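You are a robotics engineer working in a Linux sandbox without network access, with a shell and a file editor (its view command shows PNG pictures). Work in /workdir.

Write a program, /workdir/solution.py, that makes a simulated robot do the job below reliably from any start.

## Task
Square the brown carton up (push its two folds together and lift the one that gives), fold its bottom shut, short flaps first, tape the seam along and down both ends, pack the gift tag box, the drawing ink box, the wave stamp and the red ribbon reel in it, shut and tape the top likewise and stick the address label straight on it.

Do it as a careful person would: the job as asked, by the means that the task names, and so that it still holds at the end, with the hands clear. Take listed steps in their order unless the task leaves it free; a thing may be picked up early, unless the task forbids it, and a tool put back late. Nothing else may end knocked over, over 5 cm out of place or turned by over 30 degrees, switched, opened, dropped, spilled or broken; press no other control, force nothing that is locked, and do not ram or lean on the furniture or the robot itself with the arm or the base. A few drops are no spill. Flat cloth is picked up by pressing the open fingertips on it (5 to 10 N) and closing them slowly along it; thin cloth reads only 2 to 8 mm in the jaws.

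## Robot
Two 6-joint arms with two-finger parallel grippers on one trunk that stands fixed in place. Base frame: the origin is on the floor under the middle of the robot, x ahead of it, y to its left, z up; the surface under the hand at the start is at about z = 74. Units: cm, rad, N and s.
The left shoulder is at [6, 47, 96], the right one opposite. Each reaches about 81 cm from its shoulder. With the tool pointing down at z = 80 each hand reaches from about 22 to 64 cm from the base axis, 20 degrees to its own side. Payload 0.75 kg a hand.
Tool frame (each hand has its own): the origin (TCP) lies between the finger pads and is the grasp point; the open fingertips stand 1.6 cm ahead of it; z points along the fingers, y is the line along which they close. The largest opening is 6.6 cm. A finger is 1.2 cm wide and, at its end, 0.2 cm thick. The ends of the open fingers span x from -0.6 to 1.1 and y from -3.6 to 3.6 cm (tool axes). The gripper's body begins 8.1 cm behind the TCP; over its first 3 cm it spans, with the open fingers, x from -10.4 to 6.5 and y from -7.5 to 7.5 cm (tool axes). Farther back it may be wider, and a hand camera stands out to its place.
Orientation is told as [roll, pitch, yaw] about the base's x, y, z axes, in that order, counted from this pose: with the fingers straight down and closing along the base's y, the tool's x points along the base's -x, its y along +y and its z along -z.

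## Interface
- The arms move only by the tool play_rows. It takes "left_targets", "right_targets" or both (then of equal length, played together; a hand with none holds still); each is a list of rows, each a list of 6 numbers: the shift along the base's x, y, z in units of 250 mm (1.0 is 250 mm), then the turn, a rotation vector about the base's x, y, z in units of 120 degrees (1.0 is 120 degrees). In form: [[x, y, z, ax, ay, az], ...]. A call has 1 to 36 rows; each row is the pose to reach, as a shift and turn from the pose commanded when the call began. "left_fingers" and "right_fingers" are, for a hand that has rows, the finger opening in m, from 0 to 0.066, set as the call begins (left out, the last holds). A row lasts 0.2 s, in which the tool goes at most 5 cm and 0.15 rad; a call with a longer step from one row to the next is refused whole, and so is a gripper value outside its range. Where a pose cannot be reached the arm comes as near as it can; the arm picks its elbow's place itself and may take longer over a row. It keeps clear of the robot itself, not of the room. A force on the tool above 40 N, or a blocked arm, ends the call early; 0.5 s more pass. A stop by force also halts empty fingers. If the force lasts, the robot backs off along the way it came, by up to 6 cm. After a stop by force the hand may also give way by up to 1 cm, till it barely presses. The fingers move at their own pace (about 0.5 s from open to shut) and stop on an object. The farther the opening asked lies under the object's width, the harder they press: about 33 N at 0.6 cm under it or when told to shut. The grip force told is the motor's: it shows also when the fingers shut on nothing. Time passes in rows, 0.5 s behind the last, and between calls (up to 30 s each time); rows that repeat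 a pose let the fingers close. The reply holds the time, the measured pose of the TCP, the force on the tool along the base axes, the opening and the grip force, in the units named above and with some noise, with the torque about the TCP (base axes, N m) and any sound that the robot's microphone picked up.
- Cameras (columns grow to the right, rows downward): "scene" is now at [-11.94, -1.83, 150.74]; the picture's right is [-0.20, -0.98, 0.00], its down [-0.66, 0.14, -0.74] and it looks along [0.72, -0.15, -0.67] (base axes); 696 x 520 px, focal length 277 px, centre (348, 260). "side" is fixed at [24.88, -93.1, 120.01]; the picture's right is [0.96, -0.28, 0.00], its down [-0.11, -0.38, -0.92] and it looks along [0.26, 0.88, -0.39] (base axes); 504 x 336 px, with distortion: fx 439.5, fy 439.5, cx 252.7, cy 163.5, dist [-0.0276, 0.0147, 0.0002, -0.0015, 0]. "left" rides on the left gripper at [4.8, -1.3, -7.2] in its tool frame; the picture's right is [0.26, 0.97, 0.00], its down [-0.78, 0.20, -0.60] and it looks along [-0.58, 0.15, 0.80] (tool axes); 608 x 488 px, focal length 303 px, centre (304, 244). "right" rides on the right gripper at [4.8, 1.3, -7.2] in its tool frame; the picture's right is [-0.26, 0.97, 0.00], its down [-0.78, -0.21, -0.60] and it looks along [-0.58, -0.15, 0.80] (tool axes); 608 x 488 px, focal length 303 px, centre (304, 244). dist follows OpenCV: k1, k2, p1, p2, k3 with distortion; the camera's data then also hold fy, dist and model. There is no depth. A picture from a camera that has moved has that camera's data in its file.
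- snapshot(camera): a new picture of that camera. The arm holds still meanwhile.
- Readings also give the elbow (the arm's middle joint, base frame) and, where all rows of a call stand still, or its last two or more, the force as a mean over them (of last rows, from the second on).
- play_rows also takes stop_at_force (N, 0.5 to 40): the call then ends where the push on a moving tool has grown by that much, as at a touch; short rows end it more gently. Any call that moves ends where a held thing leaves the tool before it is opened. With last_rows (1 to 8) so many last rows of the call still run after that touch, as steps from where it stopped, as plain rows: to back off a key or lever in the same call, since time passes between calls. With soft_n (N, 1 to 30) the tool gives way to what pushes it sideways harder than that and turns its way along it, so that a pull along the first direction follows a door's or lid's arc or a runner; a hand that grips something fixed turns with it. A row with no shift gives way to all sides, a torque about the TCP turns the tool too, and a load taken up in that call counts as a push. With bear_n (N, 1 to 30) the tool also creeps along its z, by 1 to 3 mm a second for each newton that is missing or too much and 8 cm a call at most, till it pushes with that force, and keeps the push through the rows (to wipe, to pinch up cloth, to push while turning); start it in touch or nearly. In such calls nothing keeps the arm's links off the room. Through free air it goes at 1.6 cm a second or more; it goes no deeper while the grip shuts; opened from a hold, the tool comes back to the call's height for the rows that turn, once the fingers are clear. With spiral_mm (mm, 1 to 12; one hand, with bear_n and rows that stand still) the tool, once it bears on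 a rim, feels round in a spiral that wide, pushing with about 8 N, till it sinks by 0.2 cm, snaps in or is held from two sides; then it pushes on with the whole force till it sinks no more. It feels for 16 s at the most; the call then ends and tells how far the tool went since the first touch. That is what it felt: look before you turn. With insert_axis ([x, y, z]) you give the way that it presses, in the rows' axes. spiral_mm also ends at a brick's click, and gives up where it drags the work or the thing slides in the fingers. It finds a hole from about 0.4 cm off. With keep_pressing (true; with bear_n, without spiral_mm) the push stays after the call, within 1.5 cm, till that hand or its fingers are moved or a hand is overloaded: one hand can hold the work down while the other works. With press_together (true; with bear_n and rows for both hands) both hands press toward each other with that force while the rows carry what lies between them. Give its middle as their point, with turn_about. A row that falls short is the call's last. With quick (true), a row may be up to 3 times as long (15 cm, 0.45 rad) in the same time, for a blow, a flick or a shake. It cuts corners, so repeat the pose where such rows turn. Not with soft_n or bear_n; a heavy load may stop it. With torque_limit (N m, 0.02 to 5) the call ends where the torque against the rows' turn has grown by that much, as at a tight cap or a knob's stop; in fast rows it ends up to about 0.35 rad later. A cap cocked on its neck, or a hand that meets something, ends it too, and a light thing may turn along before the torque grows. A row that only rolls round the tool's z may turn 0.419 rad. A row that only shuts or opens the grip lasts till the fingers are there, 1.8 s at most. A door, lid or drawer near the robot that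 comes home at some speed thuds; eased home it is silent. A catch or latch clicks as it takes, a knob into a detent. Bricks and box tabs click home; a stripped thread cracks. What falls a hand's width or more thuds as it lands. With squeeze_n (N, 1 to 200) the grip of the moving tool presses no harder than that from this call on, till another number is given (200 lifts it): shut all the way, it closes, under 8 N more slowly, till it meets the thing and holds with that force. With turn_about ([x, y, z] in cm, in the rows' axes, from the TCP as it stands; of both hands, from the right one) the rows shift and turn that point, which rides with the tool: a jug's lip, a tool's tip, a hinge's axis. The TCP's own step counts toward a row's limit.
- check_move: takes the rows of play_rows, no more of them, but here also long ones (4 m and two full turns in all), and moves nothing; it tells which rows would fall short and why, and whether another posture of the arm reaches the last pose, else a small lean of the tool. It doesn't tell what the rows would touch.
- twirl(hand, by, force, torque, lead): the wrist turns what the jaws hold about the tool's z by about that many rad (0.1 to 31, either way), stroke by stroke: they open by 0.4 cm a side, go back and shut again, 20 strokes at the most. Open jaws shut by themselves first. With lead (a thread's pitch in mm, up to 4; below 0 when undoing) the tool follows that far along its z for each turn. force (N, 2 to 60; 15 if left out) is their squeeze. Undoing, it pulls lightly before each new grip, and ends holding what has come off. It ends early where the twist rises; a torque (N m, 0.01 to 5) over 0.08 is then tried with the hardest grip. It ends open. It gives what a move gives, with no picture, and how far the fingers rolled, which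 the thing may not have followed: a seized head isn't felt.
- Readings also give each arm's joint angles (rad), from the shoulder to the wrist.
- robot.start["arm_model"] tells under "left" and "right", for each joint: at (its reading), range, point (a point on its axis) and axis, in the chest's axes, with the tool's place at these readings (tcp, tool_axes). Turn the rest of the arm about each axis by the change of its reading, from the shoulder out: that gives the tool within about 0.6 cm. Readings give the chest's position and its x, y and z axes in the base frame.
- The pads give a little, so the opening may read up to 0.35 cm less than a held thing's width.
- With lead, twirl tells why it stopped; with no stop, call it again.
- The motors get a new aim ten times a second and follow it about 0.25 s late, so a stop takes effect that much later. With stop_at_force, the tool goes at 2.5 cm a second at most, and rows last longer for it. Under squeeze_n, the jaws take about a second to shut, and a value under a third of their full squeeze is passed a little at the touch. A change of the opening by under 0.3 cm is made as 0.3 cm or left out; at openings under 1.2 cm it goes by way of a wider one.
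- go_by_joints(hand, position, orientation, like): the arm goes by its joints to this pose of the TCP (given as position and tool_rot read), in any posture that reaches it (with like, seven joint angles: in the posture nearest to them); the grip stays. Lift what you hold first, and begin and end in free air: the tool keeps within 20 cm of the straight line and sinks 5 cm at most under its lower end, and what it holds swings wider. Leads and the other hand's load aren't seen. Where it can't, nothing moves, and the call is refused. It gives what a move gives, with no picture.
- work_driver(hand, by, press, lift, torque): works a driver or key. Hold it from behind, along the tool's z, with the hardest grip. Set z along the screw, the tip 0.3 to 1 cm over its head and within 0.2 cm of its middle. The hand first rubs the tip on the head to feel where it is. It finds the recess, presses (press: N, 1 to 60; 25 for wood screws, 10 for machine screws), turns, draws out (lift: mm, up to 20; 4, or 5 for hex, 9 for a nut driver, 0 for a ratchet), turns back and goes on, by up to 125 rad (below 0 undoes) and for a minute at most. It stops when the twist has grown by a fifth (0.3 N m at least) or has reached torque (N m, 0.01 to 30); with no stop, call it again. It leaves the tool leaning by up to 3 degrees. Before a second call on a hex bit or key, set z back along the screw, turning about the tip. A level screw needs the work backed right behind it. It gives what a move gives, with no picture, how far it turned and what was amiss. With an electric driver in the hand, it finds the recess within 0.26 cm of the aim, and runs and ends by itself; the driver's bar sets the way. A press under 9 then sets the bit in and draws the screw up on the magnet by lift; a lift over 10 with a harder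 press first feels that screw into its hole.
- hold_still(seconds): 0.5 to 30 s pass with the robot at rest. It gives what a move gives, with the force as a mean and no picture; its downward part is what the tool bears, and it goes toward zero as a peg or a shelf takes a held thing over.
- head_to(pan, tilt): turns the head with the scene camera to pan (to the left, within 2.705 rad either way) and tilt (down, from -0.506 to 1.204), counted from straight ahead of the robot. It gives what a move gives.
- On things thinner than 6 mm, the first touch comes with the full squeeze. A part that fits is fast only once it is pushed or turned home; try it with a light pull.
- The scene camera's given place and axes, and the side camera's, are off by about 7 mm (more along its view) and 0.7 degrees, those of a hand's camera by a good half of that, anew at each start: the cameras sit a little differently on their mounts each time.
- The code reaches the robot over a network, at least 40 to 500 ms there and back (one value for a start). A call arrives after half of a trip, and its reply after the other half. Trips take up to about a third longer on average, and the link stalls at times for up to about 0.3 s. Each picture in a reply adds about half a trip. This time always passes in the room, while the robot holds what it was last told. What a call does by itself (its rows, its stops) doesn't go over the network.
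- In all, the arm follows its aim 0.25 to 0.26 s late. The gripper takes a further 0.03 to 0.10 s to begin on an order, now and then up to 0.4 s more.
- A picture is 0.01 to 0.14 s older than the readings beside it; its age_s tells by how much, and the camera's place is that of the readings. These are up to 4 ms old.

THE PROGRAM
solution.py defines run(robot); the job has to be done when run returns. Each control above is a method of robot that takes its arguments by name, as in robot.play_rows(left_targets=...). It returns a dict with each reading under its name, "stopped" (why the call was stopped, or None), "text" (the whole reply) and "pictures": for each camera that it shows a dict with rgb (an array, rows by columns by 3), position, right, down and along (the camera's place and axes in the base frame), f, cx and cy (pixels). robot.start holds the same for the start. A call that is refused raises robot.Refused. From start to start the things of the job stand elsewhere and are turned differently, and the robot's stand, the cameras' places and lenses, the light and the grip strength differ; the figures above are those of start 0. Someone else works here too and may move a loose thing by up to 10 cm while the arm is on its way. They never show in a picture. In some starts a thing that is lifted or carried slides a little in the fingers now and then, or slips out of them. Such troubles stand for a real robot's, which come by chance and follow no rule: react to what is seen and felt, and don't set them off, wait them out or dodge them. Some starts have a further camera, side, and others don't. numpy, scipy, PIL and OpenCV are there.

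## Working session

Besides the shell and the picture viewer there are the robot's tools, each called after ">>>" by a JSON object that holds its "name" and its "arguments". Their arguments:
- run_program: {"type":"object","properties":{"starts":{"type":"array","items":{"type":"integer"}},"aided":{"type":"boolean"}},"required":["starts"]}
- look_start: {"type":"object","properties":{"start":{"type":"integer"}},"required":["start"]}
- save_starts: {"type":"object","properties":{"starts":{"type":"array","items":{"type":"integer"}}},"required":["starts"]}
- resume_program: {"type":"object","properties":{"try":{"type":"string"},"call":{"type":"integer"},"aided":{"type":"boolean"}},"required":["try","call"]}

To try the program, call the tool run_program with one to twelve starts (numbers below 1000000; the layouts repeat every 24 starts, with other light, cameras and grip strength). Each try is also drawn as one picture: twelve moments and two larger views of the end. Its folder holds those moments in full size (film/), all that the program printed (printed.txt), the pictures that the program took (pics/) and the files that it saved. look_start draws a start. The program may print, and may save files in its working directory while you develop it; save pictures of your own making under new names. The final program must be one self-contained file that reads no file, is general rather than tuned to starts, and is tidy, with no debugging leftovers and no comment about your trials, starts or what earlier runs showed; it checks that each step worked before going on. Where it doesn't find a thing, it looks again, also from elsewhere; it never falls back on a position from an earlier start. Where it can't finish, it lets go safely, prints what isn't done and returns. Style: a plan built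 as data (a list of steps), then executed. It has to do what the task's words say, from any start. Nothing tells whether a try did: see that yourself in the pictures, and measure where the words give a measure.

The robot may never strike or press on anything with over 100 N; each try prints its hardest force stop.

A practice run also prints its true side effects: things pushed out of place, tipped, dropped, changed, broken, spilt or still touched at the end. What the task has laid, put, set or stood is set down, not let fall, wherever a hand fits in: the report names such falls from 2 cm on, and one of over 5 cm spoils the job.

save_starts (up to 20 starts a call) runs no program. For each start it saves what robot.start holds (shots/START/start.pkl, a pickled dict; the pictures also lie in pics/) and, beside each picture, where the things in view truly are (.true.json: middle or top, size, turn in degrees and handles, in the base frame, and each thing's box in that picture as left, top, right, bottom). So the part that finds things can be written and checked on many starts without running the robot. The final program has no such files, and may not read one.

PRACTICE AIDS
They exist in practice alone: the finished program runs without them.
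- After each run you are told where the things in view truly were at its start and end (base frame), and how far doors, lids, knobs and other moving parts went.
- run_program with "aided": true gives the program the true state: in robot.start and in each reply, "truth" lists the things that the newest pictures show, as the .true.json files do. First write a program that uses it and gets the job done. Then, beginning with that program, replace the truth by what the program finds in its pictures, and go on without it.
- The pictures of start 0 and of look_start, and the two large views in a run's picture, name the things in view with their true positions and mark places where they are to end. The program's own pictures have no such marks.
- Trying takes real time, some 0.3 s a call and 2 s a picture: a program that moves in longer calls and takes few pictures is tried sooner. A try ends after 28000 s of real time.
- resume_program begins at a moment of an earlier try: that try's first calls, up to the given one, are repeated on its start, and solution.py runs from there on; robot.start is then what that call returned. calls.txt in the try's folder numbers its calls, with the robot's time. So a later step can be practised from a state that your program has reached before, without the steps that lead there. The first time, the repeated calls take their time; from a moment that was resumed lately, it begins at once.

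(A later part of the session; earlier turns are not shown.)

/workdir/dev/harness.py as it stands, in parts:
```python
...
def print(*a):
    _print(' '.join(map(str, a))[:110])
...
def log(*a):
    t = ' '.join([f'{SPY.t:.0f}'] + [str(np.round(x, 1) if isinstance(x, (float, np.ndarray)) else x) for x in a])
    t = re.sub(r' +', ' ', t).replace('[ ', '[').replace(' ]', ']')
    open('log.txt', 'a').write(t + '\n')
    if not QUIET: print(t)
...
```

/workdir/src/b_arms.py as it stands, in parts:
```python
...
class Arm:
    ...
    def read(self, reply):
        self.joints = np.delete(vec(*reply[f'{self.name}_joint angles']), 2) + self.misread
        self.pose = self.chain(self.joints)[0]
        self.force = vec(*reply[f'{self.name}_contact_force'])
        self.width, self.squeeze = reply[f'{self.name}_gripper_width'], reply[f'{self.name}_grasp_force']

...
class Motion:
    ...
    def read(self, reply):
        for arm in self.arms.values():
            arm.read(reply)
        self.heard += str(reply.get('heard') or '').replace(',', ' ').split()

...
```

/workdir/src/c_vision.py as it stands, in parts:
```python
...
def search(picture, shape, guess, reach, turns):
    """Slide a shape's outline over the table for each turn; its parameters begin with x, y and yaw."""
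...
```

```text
truly, at the start (base frame, cm): brown carton middle [45.8, -16.4, 74.2], turned -102.0 degrees; gift tag box middle [37.2, 4.9, 75.5], turned -83.0 degrees; brown carton inside top [41.5, -15.5, 81.3], turned -102.0 degrees; drawing ink box middle [35.5, 14.3, 76.7], turned -104.0 degrees; wave stamp middle [50.5, 0.3, 75.3], turned -180.0 degrees; red ribbon reel middle [46.4, 13.0, 75.2], turned 10.0 degrees; address label middle [63.5, 6.5, 81.5], turned -89.0 degrees; brown carton front bottom flap middle [37.4, -14.6, 74.2], turned to 0.0 degrees (shut 90.0, open 0.0); brown carton left bottom flap middle [38.4, -11.8, 74.8], turned to 0.0 degrees (shut 90.0, open 0.0); brown carton back bottom flap middle [34.5, -28.3, 75.1], turned to 0.0 degrees (shut 90.0, open 0.0); brown carton left wall middle [46.4, -13.5, 74.8], turned to 2.0 degrees (shut 90.0, open 0.0); brown carton back wall middle [43.0, -30.1, 75.1], turned to 178.0 degrees (shut 90.0, open 0.0); brown carton right bottom flap middle [34.3, -31.4, 74.4], turned to -0.0 degrees (shut 90.0, open 0.0); brown carton right wall middle [42.3, -33.1, 74.4], turned to 2.0 degrees (shut 90.0, open 0.0); brown carton left top flap middle [54.5, -15.1, 74.8], turned to 0.0 degrees (shut 90.0, open 0.0); brown carton front top flap middle [54.3, -18.2, 74.2], turned to 0.0 degrees (shut 90.0, open 0.0)
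truly, at the end (base frame, cm): brown carton middle [46.1, -9.9, 79.2], turned -30.0 degrees; gift tag box middle [36.1, -12.9, 76.2], turned 62.0 degrees; brown carton inside top [42.5, -16.1, 74.8], turned -30.0 degrees; drawing ink box middle [44.3, -12.5, 77.1], turned -119.0 degrees; wave stamp middle [45.2, -20.0, 76.1], turned 62.0 degrees; red ribbon reel middle [40.1, -18.1, 75.8], turned -167.0 degrees; address label middle [43.9, -14.3, 84.6], turned -119.0 degrees; blue tape gun middle [55.5, -51.6, 76.9], turned 8.0 degrees; brown carton back wall middle [39.3, -22.6, 79.2], turned to 92.0 degrees (shut 90.0, open 0.0); brown carton back top flap middle [41.1, -19.5, 84.3], turned to 89.9 degrees (shut 90.0, open 0.0); brown carton right top flap middle [48.4, -19.6, 83.9], turned to 90.0 degrees (shut 90.0, open 0.0); brown carton right wall middle [51.5, -21.3, 79.2], turned to 88.0 degrees (shut 90.0, open 0.0); brown carton left top flap middle [37.0, -12.8, 83.9], turned to 90.0 degrees (shut 90.0, open 0.0); brown carton back bottom flap middle [41.1, -19.5, 74.2], turned to 90.0 degrees (shut 90.0, open 0.0); brown carton front top flap middle [44.3, -13.0, 84.3], turned to 90.3 degrees (shut 90.0, open 0.0)
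truly, parts that move: brown carton front bottom flap turns from 90 (shut) to 0 (open) degrees: 0 at the start, 0 to 90.4 on the way, 90 at the end; brown carton left bottom flap turns from 90 (shut) to 0 (open) degrees: 0 at the start, 0 to 152.7 on the way, 89.7 at the end; brown carton back bottom flap turns from 90 (shut) to 0 (open) degrees: 0 at the start, -1.4 to 90.4 on the way, 90 at the end; brown carton left wall turns from 90 (shut) to 0 (open) degrees: 2 at the start, 2 to 135 on the way, 88 at the end; brown carton back wall turns from 90 (shut) to 0 (open) degrees: 178 at the start, 45 to 178 on the way, 92 at the end; brown carton right bottom flap turns from 90 (shut) to 0 (open) degrees: -0 at the start, -0 to 155.5 on the way, 89.7 at the end; brown carton right wall turns from 90 (shut) to 0 (open) degrees: 2 at the start, 2 to 135 on the way, 88 at the end; brown carton left top flap turns from 90 (shut) to 0 (open) degrees: 0 at the start, -0.5 to 149.9 on the way, 90 at the end
All steps are done.
pictures 202 last step: check the label with the hands clear 1025

start 97: the program ran to its end; ended at 520 s after 365 calls; force stops 0; side effects: none; picture: runs/093_start97/film.png
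truly, at the start (base frame, cm): brown carton middle [50.2, -20.8, 74.2], turned -112.0 degrees; gift tag box middle [40.3, 7.9, 75.5], turned -90.0 degrees; brown carton inside top [46.1, -19.2, 81.3], turned -112.0 degrees; drawing ink box middle [45.8, -5.1, 76.7], turned -5.0 degrees; wave stamp middle [62.5, -5.3, 75.3], turned -18.0 degrees; red ribbon reel middle [49.1, 6.2, 75.2], turned 113.0 degrees; address label middle [62.4, 7.8, 81.5], turned -85.0 degrees; brown carton back bottom flap middle [37.1, -30.7, 75.1], turned to 0.0 degrees (shut 90.0, open 0.0); brown carton back wall middle [45.1, -33.9, 75.1], turned to 178.0 degrees (shut 90.0, open 0.0); brown carton front bottom flap middle [42.2, -17.7, 74.2], turned to 0.0 degrees (shut 90.0, open 0.0); brown carton left bottom flap middle [43.7, -15.0, 74.8], turned to 0.0 degrees (shut 90.0, open 0.0); brown carton left wall middle [51.3, -18.0, 74.8], turned to 2.0 degrees (shut 90.0, open 0.0); brown carton back top flap middle [53.1, -37.0, 75.1], turned to 0.0 degrees (shut 90.0, open 0.0); brown carton front top flap middle [58.3, -24.0, 74.2], turned to 0.0 degrees (shut 90.0, open 0.0); brown carton left top flap middle [59.0, -21.1, 74.8], turned to 0.0 degrees (shut 90.0, open 0.0); blue tape gun middle [55.4, -56.1, 76.9], turned 11.0 degrees
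truly, at the end (base frame, cm): brown carton middle [38.5, -18.2, 86.1], turned -27.0 degrees; gift tag box middle [48.8, -89.1, 75.5], turned 135.0 degrees; brown carton inside top [41.8, -11.8, 90.6], turned -27.0 degrees; drawing ink box middle [36.8, -90.1, 76.7], turned -145.0 degrees; wave stamp middle [57.3, -78.0, 75.3], turned -1.0 degrees; red ribbon reel middle [36.3, -77.9, 75.2], turned 57.0 degrees; address label middle [62.4, 7.8, 81.5], turned -85.0 degrees; blue tape gun middle [50.4, -61.7, 76.9], turned 1.0 degrees; brown carton back bottom flap middle [45.3, -5.6, 94.8], turned to 1.3 degrees (shut 90.0, open 0.0); brown carton front bottom flap middle [39.8, -15.7, 93.4], turned to 52.0 degrees (shut 90.0, open 0.0); brown carton left wall middle [32.8, -7.3, 86.1], turned to 88.7 degrees (shut 90.0, open 0.0); brown carton left bottom flap middle [36.0, -9.0, 90.9], turned to 87.9 degrees (shut 90.0, open 0.0); brown carton back wall middle [45.3, -5.5, 86.1], turned to 91.3 degrees (shut 90.0, open 0.0); brown carton right bottom flap middle [47.9, -14.8, 91.0], turned to 87.3 degrees (shut 90.0, open 0.0); brown carton left top flap middle [32.9, -7.2, 77.9], turned to 0.0 degrees (shut 90.0, open 0.0); brown carton right wall middle [51.0, -16.5, 86.1], turned to 88.7 degrees (shut 90.0, open 0.0)
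truly, parts that move: brown carton back bottom flap turns from 90 (shut) to 0 (open) degrees: 0 at the start, -1.4 to 8.4 on the way, 1.3 at the end; brown carton back wall turns from 90 (shut) to 0 (open) degrees: 178 at the start, 45 to 178 on the way, 91.3 at the end; brown carton front bottom flap turns from 90 (shut) to 0 (open) degrees: 0 at the start, 0 to 90.4 on the way, 52 at the end; brown carton left bottom flap turns from 90 (shut) to 0 (open) degrees: 0 at the start, 0 to 148.6 on the way, 87.9 at the end; brown carton left wall turns from 90 (shut) to 0 (open) degrees: 2 at the start, 2 to 135 on the way, 88.7 at the end; brown carton back top flap turns from 90 (shut) to 0 (open) degrees: 0 at the start, -1.7 to 2.9 on the way, -1.1 at the end; brown carton front top flap turns from 90 (shut) to 0 (open) degrees: 0 at the start, 0 to 19.1 on the way, 7.5 at the end; brown carton left top flap turns from 90 (shut) to 0 (open) degrees: 0 at the start, 0 to 0 on the way, 0 at the end
Trouble in "fold the far long bottom flap": the carton is not to be seen
Trouble in "fold the far long bottom flap": the carton is not to be seen
Trouble in "fold the far long bottom flap": the carton is not to be seen
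Trouble in "fold the far long bottom flap": the carton is not to be seen
Not done: fold the far long bottom flap; tape the bottom; lay the tape gun aside; check the bottom tape; turn 
pictures 57 last step: fold the far long bottom flap 365

start 99: the program ran to its end; ended at 708 s after 459 calls; force stops 0; side effects: none; picture: runs/093_start99/film.png
truly, at the start (base frame, cm): brown carton middle [44.0, -13.2, 74.2], turned -66.0 degrees; gift tag box middle [34.9, 10.6, 75.5], turned -77.0 degrees; brown carton inside top [39.9, -15.0, 81.3], turned -66.0 degrees; drawing ink box middle [36.0, 21.9, 76.7], turned 27.0 degrees; wave stamp middle [53.1, 9.3, 75.3], turned -143.0 degrees; red ribbon reel middle [55.3, 19.8, 75.2], turned -104.0 degrees; address label middle [64.1, 14.3, 81.5], turned -85.0 degrees; brown carton left bottom flap middle [35.2, -13.8, 74.8], turned to 0.0 degrees (shut 90.0, open 0.0); brown carton front bottom flap middle [36.1, -16.7, 74.2], turned to 0.0 degrees (shut 90.0, open 0.0); brown carton left wall middle [42.8, -10.5, 74.8], turned to 2.0 degrees (shut 90.0, open 0.0); brown carton back bottom flap middle [41.7, -29.5, 75.1], turned to 0.0 degrees (shut 90.0, open 0.0); brown carton left top flap middle [50.3, -7.1, 74.8], turned to 0.0 degrees (shut 90.0, open 0.0); brown carton front top flap middle [51.9, -9.7, 74.2], turned to 0.0 degrees (shut 90.0, open 0.0); brown carton back wall middle [49.6, -26.0, 75.1], turned to 178.0 degrees (shut 90.0, open 0.0); brown carton right bottom flap middle [43.3, -32.1, 74.4], turned to -0.0 degrees (shut 90.0, open 0.0); brown carton right wall middle [50.8, -28.8, 74.4], turned to 2.0 degrees (shut 90.0, open 0.0)
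truly, at the end (base frame, cm): brown carton middle [44.2, -8.2, 74.2], turned -30.0 degrees; gift tag box middle [36.3, -89.5, 75.5], turned 125.0 degrees; brown carton inside top [41.9, -12.0, 81.3], turned -30.0 degrees; drawing ink box middle [36.8, -78.2, 76.7], turned -136.0 degrees; wave stamp middle [48.4, -76.9, 75.3], turned -35.0 degrees; red ribbon reel middle [48.4, -88.3, 75.2], turned 136.0 degrees; address label middle [64.1, 14.3, 81.5], turned -85.0 degrees; brown carton left top flap middle [39.8, 4.0, 81.4], turned to -0.9 degrees (shut 90.0, open 0.0); blue tape gun middle [49.5, -61.4, 76.9], turned 0.0 degrees; brown carton back top flap middle [49.1, -1.1, 88.5], turned to -0.2 degrees (shut 90.0, open 0.0); brown carton left wall middle [35.7, -3.2, 81.4], turned to 87.2 degrees (shut 90.0, open 0.0); brown carton back bottom flap middle [40.4, -15.9, 88.6], turned to -0.4 degrees (shut 90.0, open 0.0); brown carton back wall middle [44.8, -8.5, 88.5], turned to 92.8 degrees (shut 90.0, open 0.0); brown carton left bottom flap middle [36.4, -9.1, 81.2], turned to 89.1 degrees (shut 90.0, open 0.0); brown carton front top flap middle [48.6, -0.7, 74.6], turned to 6.6 degrees (shut 90.0, open 0.0); brown carton right bottom flap middle [47.8, -15.7, 81.5], turned to 89.8 degrees (shut 90.0, open 0.0)
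truly, parts that move: brown carton left bottom flap turns from 90 (shut) to 0 (open) degrees: 0 at the start, 0 to 153.5 on the way, 89.1 at the end; brown carton front bottom flap turns from 90 (shut) to 0 (open) degrees: 0 at the start, -0.3 to 90.5 on the way, 52.1 at the end; brown carton left wall turns from 90 (shut) to 0 (open) degrees: 2 at the start, 2 to 135 on the way, 87.2 at the end; brown carton back bottom flap turns from 90 (shut) to 0 (open) degrees: 0 at the start, -3.8 to 8.5 on the way, -0.4 at the end; brown carton left top flap turns from 90 (shut) to 0 (open) degrees: 0 at the start, -0.9 to 0 on the way, -0.9 at the end; brown carton front top flap turns from 90 (shut) to 0 (open) degrees: 0 at the start, 0 to 19.2 on the way, 6.6 at the end; brown carton back wall turns from 90 (shut) to 0 (open) degrees: 178 at the start, 45 to 178 on the way, 92.8 at the end; brown carton right bottom flap turns from 90 (shut) to 0 (open) degrees: -0 at the start, -0 to 155 on the way, 89.8 at the end
Trouble in "fold the far long bottom flap": the carton is not to be seen
Trouble in "fold the far long bottom flap": the carton is not to be seen
Trouble in "fold the far long bottom flap": the carton is not to be seen
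Trouble in "fold the far long bottom flap": the carton is not to be seen
Not done: fold the far long bottom flap; tape the bottom; lay the tape gun aside; check the bottom tape; turn 
pictures 70 last step: fold the far long bottom flap 459

start 101: the program ran to its end; ended at 1735 s after 1234 calls; force stops 0; side effects: none; picture: runs/093_start101/film.png
truly, at the start (base frame, cm): brown carton middle [53.0, -14.0, 74.2], turned -90.0 degrees; gift tag box middle [40.3, 1.5, 75.5], turned 177.0 degrees; brown carton inside top [48.5, -14.0, 81.3], turned -90.0 degrees; drawing ink box middle [41.3, 17.5, 76.7], turned 27.0 degrees; wave stamp middle [52.2, 1.8, 75.3], turned -128.0 degrees; red ribbon reel middle [53.4, 12.2, 75.2], turned 11.0 degrees; address label middle [65.5, 9.0, 81.5], turned -90.0 degrees; brown carton left bottom flap middle [44.8, -11.0, 74.8], turned to 0.0 degrees (shut 90.0, open 0.0); brown carton front bottom flap middle [44.4, -14.0, 74.2], turned to 0.0 degrees (shut 90.0, open 0.0); brown carton back bottom flap middle [44.4, -28.0, 75.1], turned to 0.0 degrees (shut 90.0, open 0.0); brown carton right bottom flap middle [44.8, -31.0, 74.4], turned to -0.0 degrees (shut 90.0, open 0.0); brown carton left wall middle [53.0, -11.0, 74.8], turned to 2.0 degrees (shut 90.0, open 0.0); label feeder middle [68.1, 9.0, 77.7], turned -90.0 degrees; brown carton back wall middle [53.0, -28.0, 75.1], turned to 178.0 degrees (shut 90.0, open 0.0); brown carton right wall middle [53.0, -31.0, 74.4], turned to 2.0 degrees (shut 90.0, open 0.0); brown carton left top flap middle [61.2, -11.0, 74.8], turned to 0.0 degrees (shut 90.0, open 0.0)
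truly, at the end (base frame, cm): brown carton middle [48.1, -3.8, 79.2], turned -32.0 degrees; gift tag box middle [37.9, -7.3, 76.2], turned 61.0 degrees; brown carton inside top [44.3, -9.9, 74.8], turned -32.0 degrees; drawing ink box middle [46.1, -7.0, 77.1], turned 59.0 degrees; wave stamp middle [48.1, -15.3, 76.1], turned 57.0 degrees; red ribbon reel middle [42.7, -12.8, 75.6], turned 144.0 degrees; address label middle [65.5, 9.0, 81.5], turned -90.0 degrees; blue tape gun middle [57.6, -49.0, 76.9], turned 0.0 degrees; brown carton left top flap middle [38.9, -6.5, 83.9], turned to 90.7 degrees (shut 90.0, open 0.0); brown carton left wall middle [35.8, -4.7, 79.2], turned to 88.6 degrees (shut 90.0, open 0.0); brown carton front top flap middle [46.2, -6.9, 84.3], turned to 90.4 degrees (shut 90.0, open 0.0); brown carton back wall middle [40.8, -16.2, 79.2], turned to 91.4 degrees (shut 90.0, open 0.0); brown carton back top flap middle [42.7, -13.2, 84.3], turned to 90.0 degrees (shut 90.0, open 0.0); brown carton left bottom flap middle [38.9, -6.5, 74.5], turned to 89.7 degrees (shut 90.0, open 0.0)
truly, parts that move: brown carton left bottom flap turns from 90 (shut) to 0 (open) degrees: 0 at the start, 0 to 156.8 on the way, 89.7 at the end; brown carton front bottom flap turns from 90 (shut) to 0 (open) degrees: 0 at the start, 0 to 90.4 on the way, 90.1 at the end; brown carton back bottom flap turns from 90 (shut) to 0 (open) degrees: 0 at the start, -1.4 to 90.4 on the way, 90.1 at the end; brown carton right bottom flap turns from 90 (shut) to 0 (open) degrees: -0 at the start, -0 to 153.2 on the way, 89.7 at the end; brown carton left wall turns from 90 (shut) to 0 (open) degrees: 2 at the start, 2 to 135 on the way, 88.6 at the end; brown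 carton back wall turns from 90 (shut) to 0 (open) degrees: 178 at the start, 45 to 178 on the way, 91.4 at the end; brown carton right wall turns from 90 (shut) to 0 (open) degrees: 2 at the start, 2 to 135 on the way, 88.6 at the end; brown carton left top flap turns from 90 (shut) to 0 (open) degrees: 0 at the start, 0 to 149.7 on the way, 90.7 at the end
Trouble in "tape the top": stopped in row 5 (right hand): the arm was blocked; the commanded pose is now the m
Trouble in "check the top tape": the right arm cannot follow its path at [ 53. -52.  90.]
Trouble in "check the top tape": the right arm cannot follow its path at [ 53. -52.  90.]
Trouble in "check the top tape": the right arm cannot follow its path at [ 53. -52.  90.]
Trouble in "check the top tape": the right arm cannot follow its path at [ 53. -52.  90.]
Not done: check the top tape; slide the carton away from the label feeder; take the address label; lay the lab
pictures 277 last step: check the top tape 1234
```

```bash
cd /workdir; for s in 4 18 21 14 6 22 23 17 96 97 99 101; do echo "== $s"; grep -h "fold [0-9]* [0-9-]* TRUE\|no give\|TROUBLE in fold\|flaps (" runs/093_start$s/log.txt | awk '$1<1000' | python3 -c "
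import sys,re
o=[]
for l in sys.stdin:
    m=re.match(r'(\d+) fold (\d+) (\S+) TRUE c \[(.*?)\] ex (\S+) ez \[(.*?)\] th \d+ ?(.*)',l)
    if m:
        t,a,b,c,ex,ez,fl=m.groups(); ez=[float(x) for x in ez.split(',')]; tilt=round(57.3*(ez[0]**2+ez[1]**2)**.5*(1 if ez[1]>0 else -1))
        if 20<int(a)<70:
            f=' '.join(x for x in fl.split() if x[:2] in('fb','bb','ft'))
            y=c.split()[1]
            o.append(f'{a}/{b}:y{y} t{tilt} {f};')
    elif 'flaps' in l:
        F=re.findall(r'\((-?\d+), (\d+)\)',l); print(' '.join(o),'=>',max(F,key=lambda x:int(x[1]))) if o else 0; o=[]
    else: o.append(l.split(' ',1)[1].strip()[:8])
print(' '.join(o))
" | head -5; done
```

```text
== 4
30/0:y-14.8 t0 ; 45/0:y-14.8 t0 ; 60/0:y-14.8 t0 ; 30/10:y-9.5 t0 bb6 fb33; 45/10:y-9.6 t0 bb6 fb50; 60/10:y-9.9 t0 bb5 fb72; => ('53', '89')
30/92:y-11.8 t1 bb9 fb90; 45/92:y-11.9 t1 bb9 fb90; 60/92:y-12.6 t1 fb90; => ('3', '76')
30/0:y-11.1 t0 bb26 fb52 ft6; 45/0:y-11. t0 bb45 fb52 ft6; 60/0:y-11. t0 bb67 fb52 ft6; => ('51', '82')

== 18
30/0:y-14.2 t0 ; 45/0:y-14.2 t0 ; 60/0:y-14.2 t0 ; 30/10:y-9.2 t0 bb8 fb28; 45/10:y-9.2 t0 bb8 fb46; 60/10:y-9.4 t0 bb6 fb68; => ('54', '94')
30/92:y-12.3 t1 bb7 fb90 ft10; 45/92:y-12.3 t1 bb8 fb90 ft10; 60/92:y-13.4 t1 fb90 ft10; => ('3', '82')
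30/0:y-9.4 t1 bb26 fb53; 45/0:y-9.5 t0 bb40 fb53; 60/0:y-9.4 t0 bb60 fb53; => ('51', '95')

== 21
30/0:y-14.6 t0 ; 45/0:y-14.6 t0 ; 60/0:y-14.6 t0 ; 30/10:y-9.4 t0 bb8 fb29; 45/10:y-9.4 t0 bb8 fb47; 60/10:y-9.6 t0 bb6 fb69; => ('51', '99')
30/92:y-12.1 t1 bb8 fb90 ft15; 45/92:y-12.1 t1 bb9 fb90 ft15; 60/92:y-12.6 t1 bb5 fb90 ft18; TROUBLE  TROUBLE  TROUBLE  TROUBLE 
== 14
30/0:y-14.4 t0 ; 45/0:y-14.4 t0 ; 60/0:y-14.4 t0 ; 30/10:y-9.2 t0 bb7 fb33; 45/10:y-9.3 t0 bb7 fb49; 60/10:y-9.6 t0 bb6 fb71; => ('53', '99')
30/92:y-11.6 t1 bb8 fb90 ft14; 45/92:y-11.7 t1 bb8 fb90 ft15; 60/92:y-12.5 t2 fb90 ft19; => ('2', '89')
30/0:y-11.3 t2 bb23 fb53 ft7; 45/0:y-11.4 t0 bb36 fb53 ft10; 60/0:y-11.3 t1 bb62 fb53 ft10; => ('52', '89')

== 6
30/0:y-14.4 t0 ; 45/0:y-14.4 t0 ; 60/0:y-14.4 t0 ; 30/10:y-9.6 t0 bb6 fb29; 45/10:y-9.7 t0 bb7 fb48; 60/10:y-9.9 t0 bb6 fb68; => ('52', '98')
30/92:y-11.7 t1 bb7 fb90 ft19; 45/92:y-12.4 t1 bb8 fb90 ft17; 60/92:y-12.7 t2 fb90 ft19; TROUBLE  => ('3', '86')
30/92:y-11.4 t4 bb8 fb90 ft19; 45/92:y-12.8 t1 bb8 fb90 ft18; 60/92:y-12.9 t1 bb5 fb90 ft19; => ('4', '95')
30/0:y-9.3 t4 bb28 fb52 ft7; 45/0:y-9.7 t1 bb40 fb52 ft14; 60/0:y-9.8 t1 bb60 fb52 ft12; => ('51', '86')

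== 22
30/0:y-14.2 t0 ; 45/0:y-14.2 t0 ; 60/0:y-14.2 t0 ; 30/11:y-9.1 t0 bb7 fb31; 45/11:y-9.2 t0 bb7 fb47; 60/11:y-9.4 t0 bb6 fb68; => ('53', '95')
30/92:y-11.8 t1 bb8 fb90 ft17; 45/92:y-11.8 t1 bb9 fb90 ft17; 60/92:y-12.1 t1 bb5 fb90 ft19; => ('3', '82')
30/0:y-10.7 t1 bb32 fb52 ft9; 45/0:y-10.8 t0 bb43 fb52 ft9; 60/0:y-10.7 t0 bb66 fb52 ft9; => ('52', '85')
30/0:y-14.3 t0 ft-32; 45/0:y-14.3 t0 ft-32; 60/0:y-14.3 t0 ft-32;
== 23
30/0:y-14.6 t0 ; 45/0:y-14.6 t0 ; 60/0:y-14.6 t0 ; 30/9:y-9.3 t0 bb6 fb38; 45/9:y-9.6 t0 bb6 fb55; 60/9:y-9.8 t0 bb5 fb74 ft5; => ('53', '96')
30/92:y-11.6 t1 bb10 fb90 ft14; 45/92:y-12.1 t1 bb6 fb90 ft14; 60/92:y-12.9 t1 fb90 ft14; => ('2', '96')
30/0:y-8.7 t2 bb34 fb53; 45/0:y-8.8 t0 bb52 fb53; 60/0:y-8.7 t0 bb71 fb53; => ('52', '97')

== 17
30/0:y-14.1 t0 ; 45/0:y-14.1 t0 ; 60/0:y-14.1 t0 ; 30/10:y-9.7 t0 bb6 fb30; 45/10:y-9.8 t0 bb6 fb45; 60/10:y-10.1 t0 bb5 fb68; => ('52', '92')
30/92:y-11.9 t2 bb7 fb90 ft19; 45/92:y-12.7 t1 bb7 fb90 ft11; 60/92:y-13. t1 fb90 ft14; TROUBLE  => ('1', '89')
30/92:y-12. t1 bb7 fb90 ft14; 45/92:y-12.1 t1 bb7 fb90 ft15; 60/92:y-12.4 t1 fb90 ft17; TROUBLE  TROUBLE  TROUBLE 
== 96
30/0:y-14.3 t0 ; 45/0:y-14.3 t0 ; 60/0:y-14.3 t0 ; 30/11:y-9.4 t0 bb6 fb33; 45/11:y-9.5 t0 bb6 fb50; 60/11:y-9.7 t0 bb5 fb72; => ('53', '96')
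30/92:y-11.9 t0 bb9 fb90 ft11; 45/92:y-11.9 t1 bb10 fb90 ft11; 60/92:y-13. t1 bb5 fb90 ft16; => ('4', '98')
30/0:y-10.8 t16 bb11 fb52; 45/0:y-11.2 t14 bb21 fb52 ft13; 60/0:y-12.3 t2 bb32 fb52 ft19; => ('21', '80')
30/92:y-11.1 t1 bb28 fb90 ft19; 45/92:y-11.1 t1 bb40 fb90 ft19; 60/92:y-11. t1 bb62 fb90 ft19; => ('53', '85')

== 97
30/0:y-14.1 t0 ; 45/0:y-14.1 t0 ; 60/0:y-14.1 t0 ; 30/10:y-9. t0 bb8 fb24; 45/10:y-9. t0 bb8 fb39; 60/10:y-9.3 t0 bb6 fb64; => ('53', '95')
30/92:y-11.3 t1 bb8 fb90 ft19; 45/92:y-12.2 t1 bb7 fb90 ft17; 60/92:y-12.3 t1 bb5 fb90 ft18; TROUBLE  TROUBLE  TROUBLE  TROUBLE 
== 99
30/0:y-13.9 t0 ; 45/0:y-13.9 t0 ; 60/0:y-13.9 t0 ; 30/10:y-9.3 t0 bb8 fb29; 45/10:y-9.4 t0 bb8 fb46; 60/10:y-9.6 t0 bb6 fb72; => ('53', '94')
30/92:y-11.6 t1 bb8 fb90 ft19; 45/92:y-12.4 t1 bb7 fb90 ft12; 60/92:y-12.9 t1 fb90 ft16; => ('4', '89')
30/0:y-11.1 t20 bb7 fb59 ft11; 45/0:y-11.3 t21 bb8 fb60 ft11; 60/0:y-12.1 t53 fb53; TROUBLE  TROUBLE  TROUBLE  TROUBLE 
== 101
30/0:y-14.3 t0 ; 45/0:y-14.3 t0 ; 60/0:y-14.3 t0 ; 30/9:y-9.1 t0 bb6 fb41; 45/9:y-9.5 t0 bb6 fb59 ft5; 60/9:y-9.5 t0 bb6 fb76 ft5; => ('54', '94')
30/92:y-11.5 t1 bb10 fb90 ft15; 45/92:y-11.8 t1 bb8 fb90 ft15; 60/92:y-12.2 t1 bb7 fb90 ft18; => ('4', '83')
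30/0:y-10.8 t1 bb34 fb52; 45/0:y-10.8 t0 bb49 fb52; 60/0:y-10.7 t0 bb74 fb52; => ('52', '91')
```

```bash
cd /workdir; python3 tmp/fe.py 093 2>&1 | cut -c1-260; grep -h "firmness\|span\|reds\|raised" runs/093_start*/log.txt | awk '{print $2}' | sort | uniq -c; for s in 4 18 14 6 22 23 96 101; do echo -n "$s: "; grep -h "span\|reds\|raised" runs/093_start$s/log.txt | cut -d' ' -f2- | sed 's/raised? /R/' | tr '\n' ';' | cut -c1-420; echo; done
```

```text
093/101  652 g22 [-0.5] -7.3 F13    | -4.9 F13 r  | -2.5 F11 r  | -0.9 F 7 r  |  | 8.7 r
093/101  814 g22 [-0.6] -7.0 F15    | -4.9 F14 r  | -2.6 F10 r  |  0.2 F 5 r  |  | 8.3 
093/101 1441 g22 [-0.8] -7.1 F15 r  | -5.1 F14 rsr| -2.7 F13 r  |  0.6 F 7 r  |  | 8.0 r
093/101 1563 g22 [-0.6] -8.3 F11 r  | -6.3 F11 r  | -3.7 F10 sr | -1.9 F 8 r  |  | 9.1 r
093/14  844 g25 [-0.2] -7.4 F12    | -4.9 F11 r  | -2.9 F11 r  | -0.6 F 6 r  |  | 8.8 r
093/14 1600 g25 [-0.2] -7.3 F11 r  | -4.9 F11 rsr| -2.5 F10 r  |  0.2 F 7 r  |  | 8.2 r
093/18  637 g22 [ 0.2] -6.8 F13    | -4.6 F12 r  | -2.5 F11 r  | -0.6 F 6 r  |  | 8.6 r
093/18 1236 g22 [ 0.0] -7.4 F11 r  | -5.0 F11 rsr| -2.8 F10 r  | -0.4 F 8 r  |  | 8.8 r
093/18 1396 g22 [ 0.0] -8.0 F11 r  | -5.9 F11 r  | -3.6 F 9 sr | -1.6 F 6 r  |  | 9.4 r
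093/18 1547 g22 [ 0.0] -7.1 F12 r  | -5.1 F12 rsr| -2.6 F11 r  | -0.3 F 9 r  |  | 8.8 r
093/22  554 g33 [-0.1] -6.2 F11    | -4.1 F 9 r  | -2.4 F 7 r  |  1.0 F 3 r  |  | 8.1 r
093/22 1142 g33 [-0.2] -6.9 F11 r  | -4.9 F 9 rsr| -2.5 F10 r  | -0.6 F 7 r  |  | 8.6 r
093/23  644 g33 [-0.6] -7.1 F10    | -5.3 F 7    | -2.6 F 7 r  | [-0.1] -7.1 F13    | -5.2 F13 r  | -2.7 F10 r  | -0.8 F 7 r  |  | 8.8 r
093/23 1223 g33 [-0.5] -6.4 F11 r  | -4.4 F12 sr | -2.1 F12 r  |  0.2 F 7 r  |  | 7.9 r
093/4   878 g20 [-0.4] -7.1 F12    | -5.3 F11    | -2.6 F11    | [-0.3] -7.6 F11    | -5.9 F13    | -3.2 F12    | [ 0.3] -8.6 F11    | -6.6 F11    | -4.2 F12    | [ 2.3] -9.4 F 9    | -7.2 F11    | -4.9 F10    | [-0.3] -7.0 F13    | -5.0 F11 r  | -2.7 F11 r  |
093/6   707 g30 [ 0.1] -6.8 F10    | -5.0 F 8 r  | -2.4 F 7 r  | -0.2 F 5 r  |  | 9.1 r
093/6  1305 g30 [ 0.3] -6.8 F 9 r  | -4.4 F 7 rsr| -2.0 F10 r  |  0.6 F 4 r  |  | 8.6 r
093/96  719 g29 [ 0.3] -6.9 F11    | -4.8 F 8 r  | -2.5 F 8 r  |  0.5 F 4 r  |  | 8.9 r
093/96 1401 g29 [ 0.0] -6.8 F10 r  | -4.8 F10 rsr| -2.4 F 8 r  | -0.1 F 7 r  |  | 8.6 r
     32 firmness
     52 raised?
     13 reds
     26 span
4: span 53.0;R0 48.2 77.1 79.4;R1 52.1 60.0 78.5;span 47.6;R0 51.7 63.6 75.7;R1 52.1 53.3 76.6;span 54.4;R0 56.3 62.5 64.2;R1 52.2 54.0 66.2;span 54.0;R0 50.0 74.5 75.9;R1 52.3 62.4 75.4;span 52.7;R0 44.2 67.2 65.2;R1 52.4 55.1 65.2;span 48.9;R0 52.1 67.4 78.5;R1 52.4 73.8 82.6;span 47.6;R0 52.1 69.9 78.3;R1 52.3 68.6 75.5;

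18: span 54.2;R0 47.8 75.0 80.3;R1 52.1 55.1 73.2;reds 9.3 8.3 8.3;span 49.0;R0 52.1 84.6 98.9;R1 52.1 81.5 99.0;span 49.1;R0 51.9 73.7 88.5;R1 51.6 72.0 90.4;span 50.1;R0 52.0 66.7 80.6;R1 52.2 70.8 81.2;reds 9.0 8.5 8.2;

14: span 53.2;R0 52.0 67.8 78.6;R1 52.2 54.9 74.3;reds 8.2 8.4 8.6;span 51.3;R0 52.1 86.1 100.0;R1 52.1 81.9 100.0;reds 7.8 7.4 5.5;

6: span 53.1;R0 52.0 68.6 77.8;R1 52.1 56.4 76.7;reds 6.2 6.7 5.6;span 48.7;R0 52.0 82.4 97.7;R1 52.1 76.3 94.6;reds 8.8 7.9 6.3;

22: span 53.0;R0 52.0 70.6 77.9;R1 52.1 56.5 75.4;reds 7.5 7.3 6.9;span 49.8;R0 52.0 85.8 100.0;R1 52.2 83.6 100.0;span 49.9;R0 52.0 84.8 97.0;R1 52.1 77.8 98.0;reds 8.1 8.2 7.3;

23: span 55.7;R0 52.1 88.5 99.3;R1 52.1 75.6 92.8;reds 7.2 5.3 4.9;span 51.7;R0 52.1 84.9 100.0;R1 52.1 83.0 100.0;reds 8.4 7.9 7.2;

96: span 54.6;R0 52.0 75.5 82.5;R1 52.1 64.6 78.5;reds 8.9 8.6 8.3;span 49.9;R0 52.0 84.7 100.0;R1 52.1 82.6 100.0;reds 8.4 7.8 7.4;

101: span 52.4;R0 51.9 75.0 87.5;R1 52.2 59.2 82.5;span 54.2;R0 52.0 65.8 73.1;R1 52.2 50.0 59.3;reds 7.3 6.9 6.7;span 50.8;R0 52.0 79.5 98.7;R1 52.1 78.2 97.0;span 52.6;R0 52.0 73.5 96.9;R1 52.1 73.9 88.8;
```

```bash
cd /workdir; awk '$1>480 && $1<760' runs/093_start4/log.txt | grep -v "part\|stage\|box\|TRUE c" | cut -c1-150 | head -70
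```

```text
484 #323 stand it on its top flaps
504 folded L [41. -8.2 91.7] d [0. -0.2 0.3] F [-0. -1. 4.] w 5.4 R [45.6 -20.8 91.1] d [-0.3 0.1 -0.3] F [-1. 0. 5.] w 5.4
520 STOP stopped in row 4 (right hand): the held thing left the tool; the commanded pose is now the measured one
523 crease R [47.7 -22.8 88.9] d [-0. 0. 0.] F [3. 1. -1.] w 2.0
541 STOP stopped in row 4 (right hand): the held thing left the tool; the commanded pose is now the measured one
544 crease R [41. -6.3 89.2] d [0.2 -0.2 0.3] F [-1. -1. 1.] w 2.1
552 #366 fold the short bottom flaps
561 pinch right 0.2
591 folded L [47.9 -1.6 94.2] d [0.4 0.2 -0.4] F [-2. 1. 0.] w 0.0 R [41.7 -11.8 93.1] d [0.3 0.4 1.2] F [-1. 1. 22.] w 5.4
598 flaps (-21, 73) (0, 74) (25, 79) (53, 89) (74, 85)
598 #397 fold the near long bottom flap
598 flaps (-25, 71) (2, 88) (20, 71) (50, 66) (75, 65)
622 folded L [45.7 -4.9 89.2] d [0.4 1. -2.7] F [1. -1. 1.] w 0.0 R [41.4 -12.1 92.3] d [-0.1 0.2 0.] F [-1. -0. 14.] w 5.4
628 flaps (-25, 62) (3, 76) (26, 63) (46, 59) (75, 58)
648 folded L [44.9 -7.8 93.1] d [0.5 -0.2 1.2] F [4. -3. 20.] w 0.0 R [38. -18.2 92.1] d [0. 0. -0.1] F [-0. 1. 1.] w 5.4
654 flaps (-23, 58) (3, 60) (26, 72) (51, 82) (74, 80)
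654 #445 fold the far long bottom flap
663 gun (42, 180) [42.2 -63. 0.] [41.9 -63. -0.7]
670 span 53.0
685 held 0.7 [-0.6 2.2 19.4]
685 raised? 0 48.2 77.1 79.4
685 raised? 1 52.1 60.0 78.5
691 gun est [14.6 0.6 2.4] bank -4 TRUE [14.1 0.6 2.2] bank -4 yaw 0 lean 10 F [-1. -3. -7.] 0.8 -3.6
693 gun est [15. 0.2 2.1] bank -1 TRUE [14.5 0.2 2.] bank -1 yaw -1 lean 11 F [-0. -1. -2.] -0.1 -0.1
693 firmness 1.9 20.3
696 gun est [14.7 0.3 -3.] bank -1 TRUE [14.4 0.3 -3.] bank -1 yaw -3 lean 3 F [-1. -0. -2.] 0.1 -0.4
698 gun est [14.3 0.2 -6.] bank -1 TRUE [13.9 0.6 -6.] bank -1 yaw -5 lean -1 F [-1. -1. -2.] 0.1 -0.2
700 gun est [8.2 -0.7 -6.4] bank 3 TRUE [11.9 -1.4 -7.1] bank 5 yaw 14 lean 7 F [12. 6. -5.] 0.1 3.8
702 gun est [8. -0.2 -4.6] bank 3 TRUE [12. -0.3 -5.3] bank 4 yaw 14 lean 10 F [11. 7. -4.] 0.0 3.2
704 gun est [7.9 0.5 -2.1] bank 1 TRUE [11.9 1.1 -2.6] bank 1 yaw 12 lean 12 F [11. 6. -4.] 0.0 1.8
704 firmness 2.3 20.1
707 gun est [15. 1.1 -2.1] bank -4 TRUE [14.7 1.3 -2.8] bank -5 yaw 2 lean 3 F [-5. -5. -6.] 0.0 -2.7
709 gun est [14.5 -0.2 -5.7] bank -2 TRUE [14.2 -0.2 -6.3] bank -2 yaw 1 lean -1 F [-5. -5. -5.] 0.1 -0.7
711 gun est [7.3 -0.6 -6.3] bank 3 TRUE [11.9 -1.5 -7.6] bank 6 yaw 14 lean 8 F [11. 5. -5.] 0.1 3.9
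713 gun est [7. -0.5 -4.6] bank 4 TRUE [12. -0.8 -5.9] bank 5 yaw 15 lean 10 F [13. 5. -5.] 0.0 3.8
715 gun est [6.9 0.3 -2.1] bank 2 TRUE [12. 0.7 -3.2] bank 3 yaw 14 lean 14 F [12. 5. -4.] 0.1 2.7
715 firmness 2.7 20.3
717 gun est [15. 0.6 -2.] bank -2 TRUE [15.4 1.4 -3.4] bank -5 yaw 4 lean 4 F [-5. -5. -6.] 0.1 -1.2
719 gun est [14.6 0.3 -5.7] bank -2 TRUE [14.9 0.8 -7.1] bank -4 yaw 3 lean 1 F [-1. -2. -3.] 0.0 -0.9
721 gun est [5.1 -0.2 -6.4] bank 3 TRUE [12. -0.6 -8.6] bank 5 yaw 15 lean 9 F [11. 7. -5.] 0.1 3.3
723 gun est [4.5 0.1 -4.5] bank 2 TRUE [11.8 -0.1 -6.6] bank 2 yaw 13 lean 10 F [11. 6. -6.] 0.1 2.7
725 gun est [4.5 0.4 -2.2] bank 1 TRUE [12. 0.8 -4.2] bank 0 yaw 12 lean 13 F [12. 5. -5.] 0.0 1.6
725 firmness 3.1 20.1
727 gun est [14.9 -0. -2.1] bank -2 TRUE [17.5 -0.3 -4.] bank -5 yaw 2 lean 5 F [-6. -4. -6.] 0.0 -1.4
730 gun est [14.7 0.2 -5.3] bank -2 TRUE [17. -0.3 -7.3] bank -5 yaw 3 lean 1 F [-1. 1. -2.] -0.0 -0.7
732 gun est [3.7 -0.1 -6.5] bank 2 TRUE [11.9 -0.2 -9.4] bank 2 yaw 14 lean 9 F [9. 4. -6.] 0.1 3.1
734 gun est [2.7 0.9 -4.3] bank 0 TRUE [11.8 0.2 -7.2] bank 0 yaw 10 lean 10 F [11. 6. -5.] -0.1 1.1
736 gun est [2.7 0.7 -2.3] bank -1 TRUE [12. 0.2 -4.9] bank -1 yaw 11 lean 13 F [10. 5. -7.] -0.1 0.3
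736 TROUBLE in tape the bottom : the tape does not stick ['tape_seam:2155', 'start_tape:2097']
747 span 47.6
758 held 0.6 [-0.1 -1.8 21.]
758 raised? 0 51.7 63.6 75.7
758 raised? 1 52.1 53.3 76.6
```

```bash
cd /workdir; cat tmp/fe.py; grep -v "part\|box\|TRUE c" runs/093_start4/log.txt | awk '$1>=698 && $1<=704' | cut -c1-150; grep -n "rip" runs/093_start4/text.txt | head -3 | cut -c1-200
```

```text
import glob,re,sys,numpy as np
num=r'(-?[\d.]+)'
for d in sorted(sum([glob.glob('/workdir/runs/%s_*'%r) for r in sys.argv[1:]],[])):
    T=open(d+'/text.txt').read()
    g=[float(b) for a,b in re.findall(r'right_gripper_width: ([\d.]+)\nright_grasp_force: ([\d.]+)',T) if 2.1<float(a)<2.25 and float(b)>8]
    if not g: continue
    # sounds by time
    snd=[(float(re.search(r't: ([\d.]+)',b)[1]),re.search(r'heard: (.*)',b)[1]) for b in T.split('\n#') if 'heard: ' in b and re.search(r't: ([\d.]+)',b)]
    L=[l for l in open(d+'/log.txt') if ' part ' not in l]
    out=[];cur=None;prev=0
    for l in L:
        m=re.search(r'^(\d+) stage '+num+' '+num+' '+num+' w '+num,l)
        if m: t=int(m[1]); cur=[float(x) for x in m.groups()[1:]]; s=''.join(''.join(w[0] for w in x.replace(',',' ').split()) for tt,x in snd if max(prev,t-3.2)+0.5<tt<=t+0.5); prev=t; continue
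        m=re.search(r'gun est \[([^\]]*)\].*TRUE \[([^\]]*)\].*lean '+num+r' F \[([^\]]*)\]',l)
        if m and cur:
            e,tr,F=[np.array([float(x) for x in m[i].split()]) for i in (1,2,4)]
            if cur[0]==14.5: out.append(f'[{tr[0]-e[0]:4.1f}]')
            if cur[0] in (11.6,) : out.append(f'{tr[2]:4.1f} F{F[0]:2.0f} {s:3}|')
            if cur[0]==11.7: out.append(f'{s:1}|')
            if cur[0]==8.4: out.append(f'{tr[0]:.1f} {s}'); print(d[14:].replace('_start','/').ljust(6),f'{t:4} g{np.median(g):.0f}',' '.join(out)); out=[]
            cur=None
698 stage 14.5 -6 0 w 2.2 0
698 gun est [14.3 0.2 -6.] bank -1 TRUE [13.9 0.6 -6.] bank -1 yaw -5 lean -1 F [-1. -1. -2.] 0.1 -0.2
700 stage 11.6 -6 0 w 2.6 0
700 gun est [8.2 -0.7 -6.4] bank 3 TRUE [11.9 -1.4 -7.1] bank 5 yaw 14 lean 7 F [12. 6. -5.] 0.1 3.8
702 stage 11.6 -4 3 w 2.6 0
702 gun est [8. -0.2 -4.6] bank 3 TRUE [12. -0.3 -5.3] bank 4 yaw 14 lean 10 F [11. 7. -4.] 0.0 3.2
704 stage 11.6 -2 6 w 2.6 0
704 gun est [7.9 0.5 -2.1] bank 1 TRUE [11.9 1.1 -2.6] bank 1 yaw 12 lean 12 F [11. 6. -4.] 0.0 1.8
704 firmness 2.3 20.1
6:left_gripper_width: 6.61
14:right_gripper_width: 6.61
26:left_gripper_width: 6.61
```

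```bash
cd /workdir; cat > tmp/fy.py <<'EOF'
import glob,re,sys,numpy as np
num=r'(-?[\d.]+)'
rows=[]
for d in sorted(sum([glob.glob('/workdir/runs/%s_*'%r) for r in sys.argv[1:]],[])):
    T=open(d+'/text.txt').read()
    g=[float(b) for a,b in re.findall(r'right_gripper_width: ([\d.]+)\nright_grasp_force: ([\d.]+)',T) if 2.1<float(a)<2.25 and float(b)>8]
    if not g: continue
    snd=[(float(re.search(r't: ([\d.]+)',b)[1]),re.search(r'heard: (.*)',b)[1]) for b in T.split('\n#') if 'heard: ' in b and re.search(r't: ([\d.]+)',b)]
    cur=None;prev=0;top=0
    for l in open(d+'/log.txt'):
        if 'turn the carton over' in l: top=1
        m=re.search(r'^(\d+) stage '+num+' '+num+' '+num+' w '+num,l)
        if m: t=int(m[1]); cur=[float(x) for x in m.groups()[1:]]; s=''.join(''.join(w[0] for w in x.replace(',',' ').split()) for tt,x in snd if max(prev,t-3.2)+0.5<tt<=t+0.5); prev=t; continue
        m=re.search(r'gun est \[([^\]]*)\].*TRUE \[([^\]]*)\] bank '+num+' yaw '+num+' lean '+num+r' F \[([^\]]*)\]',l)
        if m and cur:
            e,tr,F=[np.array([float(x) for x in m[i].split()]) for i in (1,2,6)]
            if cur[0]==11.6 and cur[1]==-4: rows.append((round(np.median(g)),d[15:].replace('_start','/'),t,top,cur[3],e[0],*tr,float(m[3]),float(m[4]),float(m[5]),F[0],F[2],s))
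            cur=None
print('g run t top w est | along across z bank yaw lean F Fz')
for r in sorted(rows,key=lambda r:(r[0],r[1],r[2])):
    if r[0]<=25 or 'r' not in r[-1]: print(*[f'{x:g}' if isinstance(x,float) else x for x in r])
R=np.array([r[4:14] for r in rows if r[0]>25 and 'r' in r[-1]]); print(R.mean(0).round(1),R.min(0),R.max(0))
EOF
python3 tmp/fy.py 091 092 093
```

```text
g run t top w est | along across z bank yaw lean F Fz
20 92/4 745 0 2.3 10.1 11.6 0.7 -5.1 -1 -2 5 10 -3 
20 92/4 756 0 2.3 11 11.5 -0 -5.2 -1 -1 7 12 -2 
20 92/4 971 0 2.3 10.1 11.5 0.6 -4.8 -1 -2 5 8 -4 
20 92/4 981 0 2.3 11 11.6 -0.2 -4.8 -1 2 8 10 -4 r
20 92/4 1143 0 2.3 10.1 11.5 0 -5 0 2 6 12 -3 
20 92/4 1154 0 2.3 11.1 11.4 -0.4 -5 0 1 7 13 -3 r
20 92/4 1743 1 2.3 10.1 11.5 0.1 -4.4 0 4 6 8 -6 
20 93/4 702 0 2.6 8 12 -0.3 -5.3 4 14 10 11 -4 
20 93/4 713 0 2.7 7 12 -0.8 -5.9 5 15 10 13 -5 
20 93/4 723 0 2.7 4.5 11.8 -0.1 -6.6 2 13 10 11 -6 
20 93/4 734 0 2.7 2.7 11.8 0.2 -7.2 0 10 10 11 -5 
20 93/4 868 0 2.7 8.1 11.8 0.2 -5 2 10 9 11 -4 r
20 93/4 1025 0 2.6 8.1 11.5 -2.3 -4.9 5 10 8 10 -5 
20 93/4 1035 0 2.8 6.6 11.8 -3.3 -5.5 8 13 10 13 -4 
20 93/4 1046 0 2.8 5.9 11.9 -4.5 -5.8 12 15 9 14 -6 
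20 93/4 1056 0 2.8 5.3 11.9 -3.9 -6.5 11 14 9 16 -6 
20 93/4 1098 0 2.4 7.2 11.6 0.9 -7.3 -1 7 7 8 -5 
20 93/4 1108 0 2.6 6.2 11.7 -0.9 -7.6 2 8 9 6 -7 
20 93/4 1119 0 2.7 5.4 11.8 -2.2 -8.1 4 11 9 8 -7 
20 93/4 1129 0 2.8 3.6 11.8 -3.5 -8.7 8 14 8 8 -9 
22 91/18 628 0 2.2 10.1 11.4 0.3 -4.7 -1 -1 4 6 -6 r
22 91/18 777 0 2.2 10.2 11.6 0.3 -5.1 -1 0 4 7 -5 
22 91/18 787 0 2.3 10.6 11.3 -0.1 -5 -1 -3 6 9 -3 r
22 91/18 935 0 2.2 10.1 11.6 0.4 -4.7 -1 0 4 7 -4 
22 91/18 1090 0 2.2 9.9 11.5 0.1 -5.1 -1 -2 4 6 -6 
22 91/18 1100 0 2.3 10.2 11.5 -0 -5.1 -2 -3 7 8 -5 
22 91/18 1179 0 2.3 10 11.6 1 -5.2 -2 -5 4 8 -4 
22 91/18 1190 0 2.3 10.3 11.6 -0.2 -5.5 -1 -1 8 9 -3 
22 91/18 1270 0 2.2 9.8 11.6 0.4 -6 -1 -3 4 5 -8 
22 91/18 1280 0 2.3 10.2 11.5 -0.1 -6.3 -2 -3 7 5 -6 
22 91/18 1291 0 2.4 10.9 11.5 -0.1 -6.1 -2 1 9 9 -4 
22 91/18 1372 0 2.3 9.8 11.5 1.1 -6.3 -2 0 5 7 -4 
22 91/18 1383 0 2.3 10.3 11.5 0.4 -6.7 -2 2 7 9 -3 
22 91/18 1393 0 2.3 11 11.9 -0.3 -7 -1 5 9 6 -5 
22 91/18 1404 0 2.4 11.6 11.7 -1.2 -7.5 1 9 10 12 -5 
22 92/18 662 0 2.2 10.2 11.7 0.4 -4.9 -1 1 5 10 -3 
22 92/18 672 0 2.3 10.7 11.5 -0.1 -5.1 -1 1 7 9 -4 r
22 92/18 1238 1 2.2 10.3 11.5 0.6 -4.6 -1 2 4 7 -5 
22 93/101 642 0 2.4 9.5 11.6 0.1 -4.9 -1 0 6 13 -4 r
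22 93/101 804 0 2.5 9.4 11.6 -0.7 -4.9 2 8 7 14 -3 r
22 93/101 1431 1 2.4 9.6 11.6 -0.1 -5.1 1 5 7 14 -6 rsr
22 93/101 1553 1 2.5 8.9 11.7 -0 -6.3 1 8 8 11 -6 r
22 93/18 627 0 2.4 9.1 11.7 0.4 -4.6 -1 1 7 12 -3 r
22 93/18 1226 1 2.4 9.1 11.4 0.6 -5 -1 3 6 11 -5 rsr
22 93/18 1387 1 2.4 8.6 11.7 0.1 -5.9 1 4 8 11 -5 r
22 93/18 1537 1 2.5 8.5 11.6 -0.3 -5.1 2 8 7 12 -5 rsr
23 91/21 635 0 2.3 10.2 11.7 0.5 -5.1 -1 2 5 8 -4 
23 91/21 645 0 2.3 11 11.5 -0.4 -5.3 -1 3 7 8 -5 
23 91/21 819 0 2.3 10.1 11.7 0.4 -5.1 -1 2 5 9 -4 
23 91/21 829 0 2.3 10.8 11.5 -0.2 -5.2 -1 2 7 10 -3 
23 91/21 1003 0 2.3 10.2 11.6 0.5 -5 -1 1 4 9 -3 
23 91/21 1013 0 2.3 10.8 11.7 -0.6 -5.1 0 1 8 11 -3 r
23 91/21 1159 0 2.3 10.1 11.4 0.4 -5.4 -1 -1 4 8 -4 
23 91/21 1169 0 2.3 11 11.5 -0.5 -5.4 0 -1 6 11 -2 
23 91/21 1787 1 2.2 10.3 11.6 0.4 -4.7 -1 4 4 9 -6 
23 91/21 1936 1 2.3 10.2 11.7 0.2 -5 0 0 6 9 -6 r
23 92/21 665 0 2.2 10.5 11.6 1.2 -5 -1 -1 4 8 -5 
23 92/21 674 0 2.3 10.9 11.8 0.7 -5 -1 1 7 10 -4 r
23 92/21 813 0 2.2 10.2 11.6 0.4 -4.6 0 -2 3 11 -2 
23 92/21 823 0 2.3 10.6 11.5 -0.2 -4.8 0 0 6 10 -2 r
23 92/21 976 0 2.2 9.9 11.6 -0.2 -4.6 -1 -2 4 9 -4 
23 92/21 986 0 2.3 10.4 11.5 0.1 -4.6 -2 -5 6 10 -4 r
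23 92/21 1568 1 2.3 10.3 11.4 0.4 -5.5 -1 0 5 8 -5 
25 91/14 820 0 2.3 10.5 11.4 0.2 -5 -1 2 4 10 -3 r
25 91/14 1588 1 2.2 10.6 11.6 0.4 -4.5 -1 -1 5 10 -5 rsr
25 93/14 830 0 2.3 9.7 11.4 0.4 -4.9 -1 3 6 11 -4 r
25 93/14 1586 1 2.3 9.6 11.6 0.5 -4.9 -1 3 6 11 -5 rsr
33 93/23 626 0 2.2 10.7 11.4 -0.1 -5.3 -1 -1 4 7 -7 
[ 2.2 10.7 11.6  0.2 -4.6 -0.9  0.5  3.6  9.2 -5.3] [ 2.2 10.  11.4 -0.3 -5.2 -2.  -3.   2.   6.  -8. ] [ 2.3 11.2 11.7  0.8 -3.6  0.   3.   6.  13.  -3. ]
```

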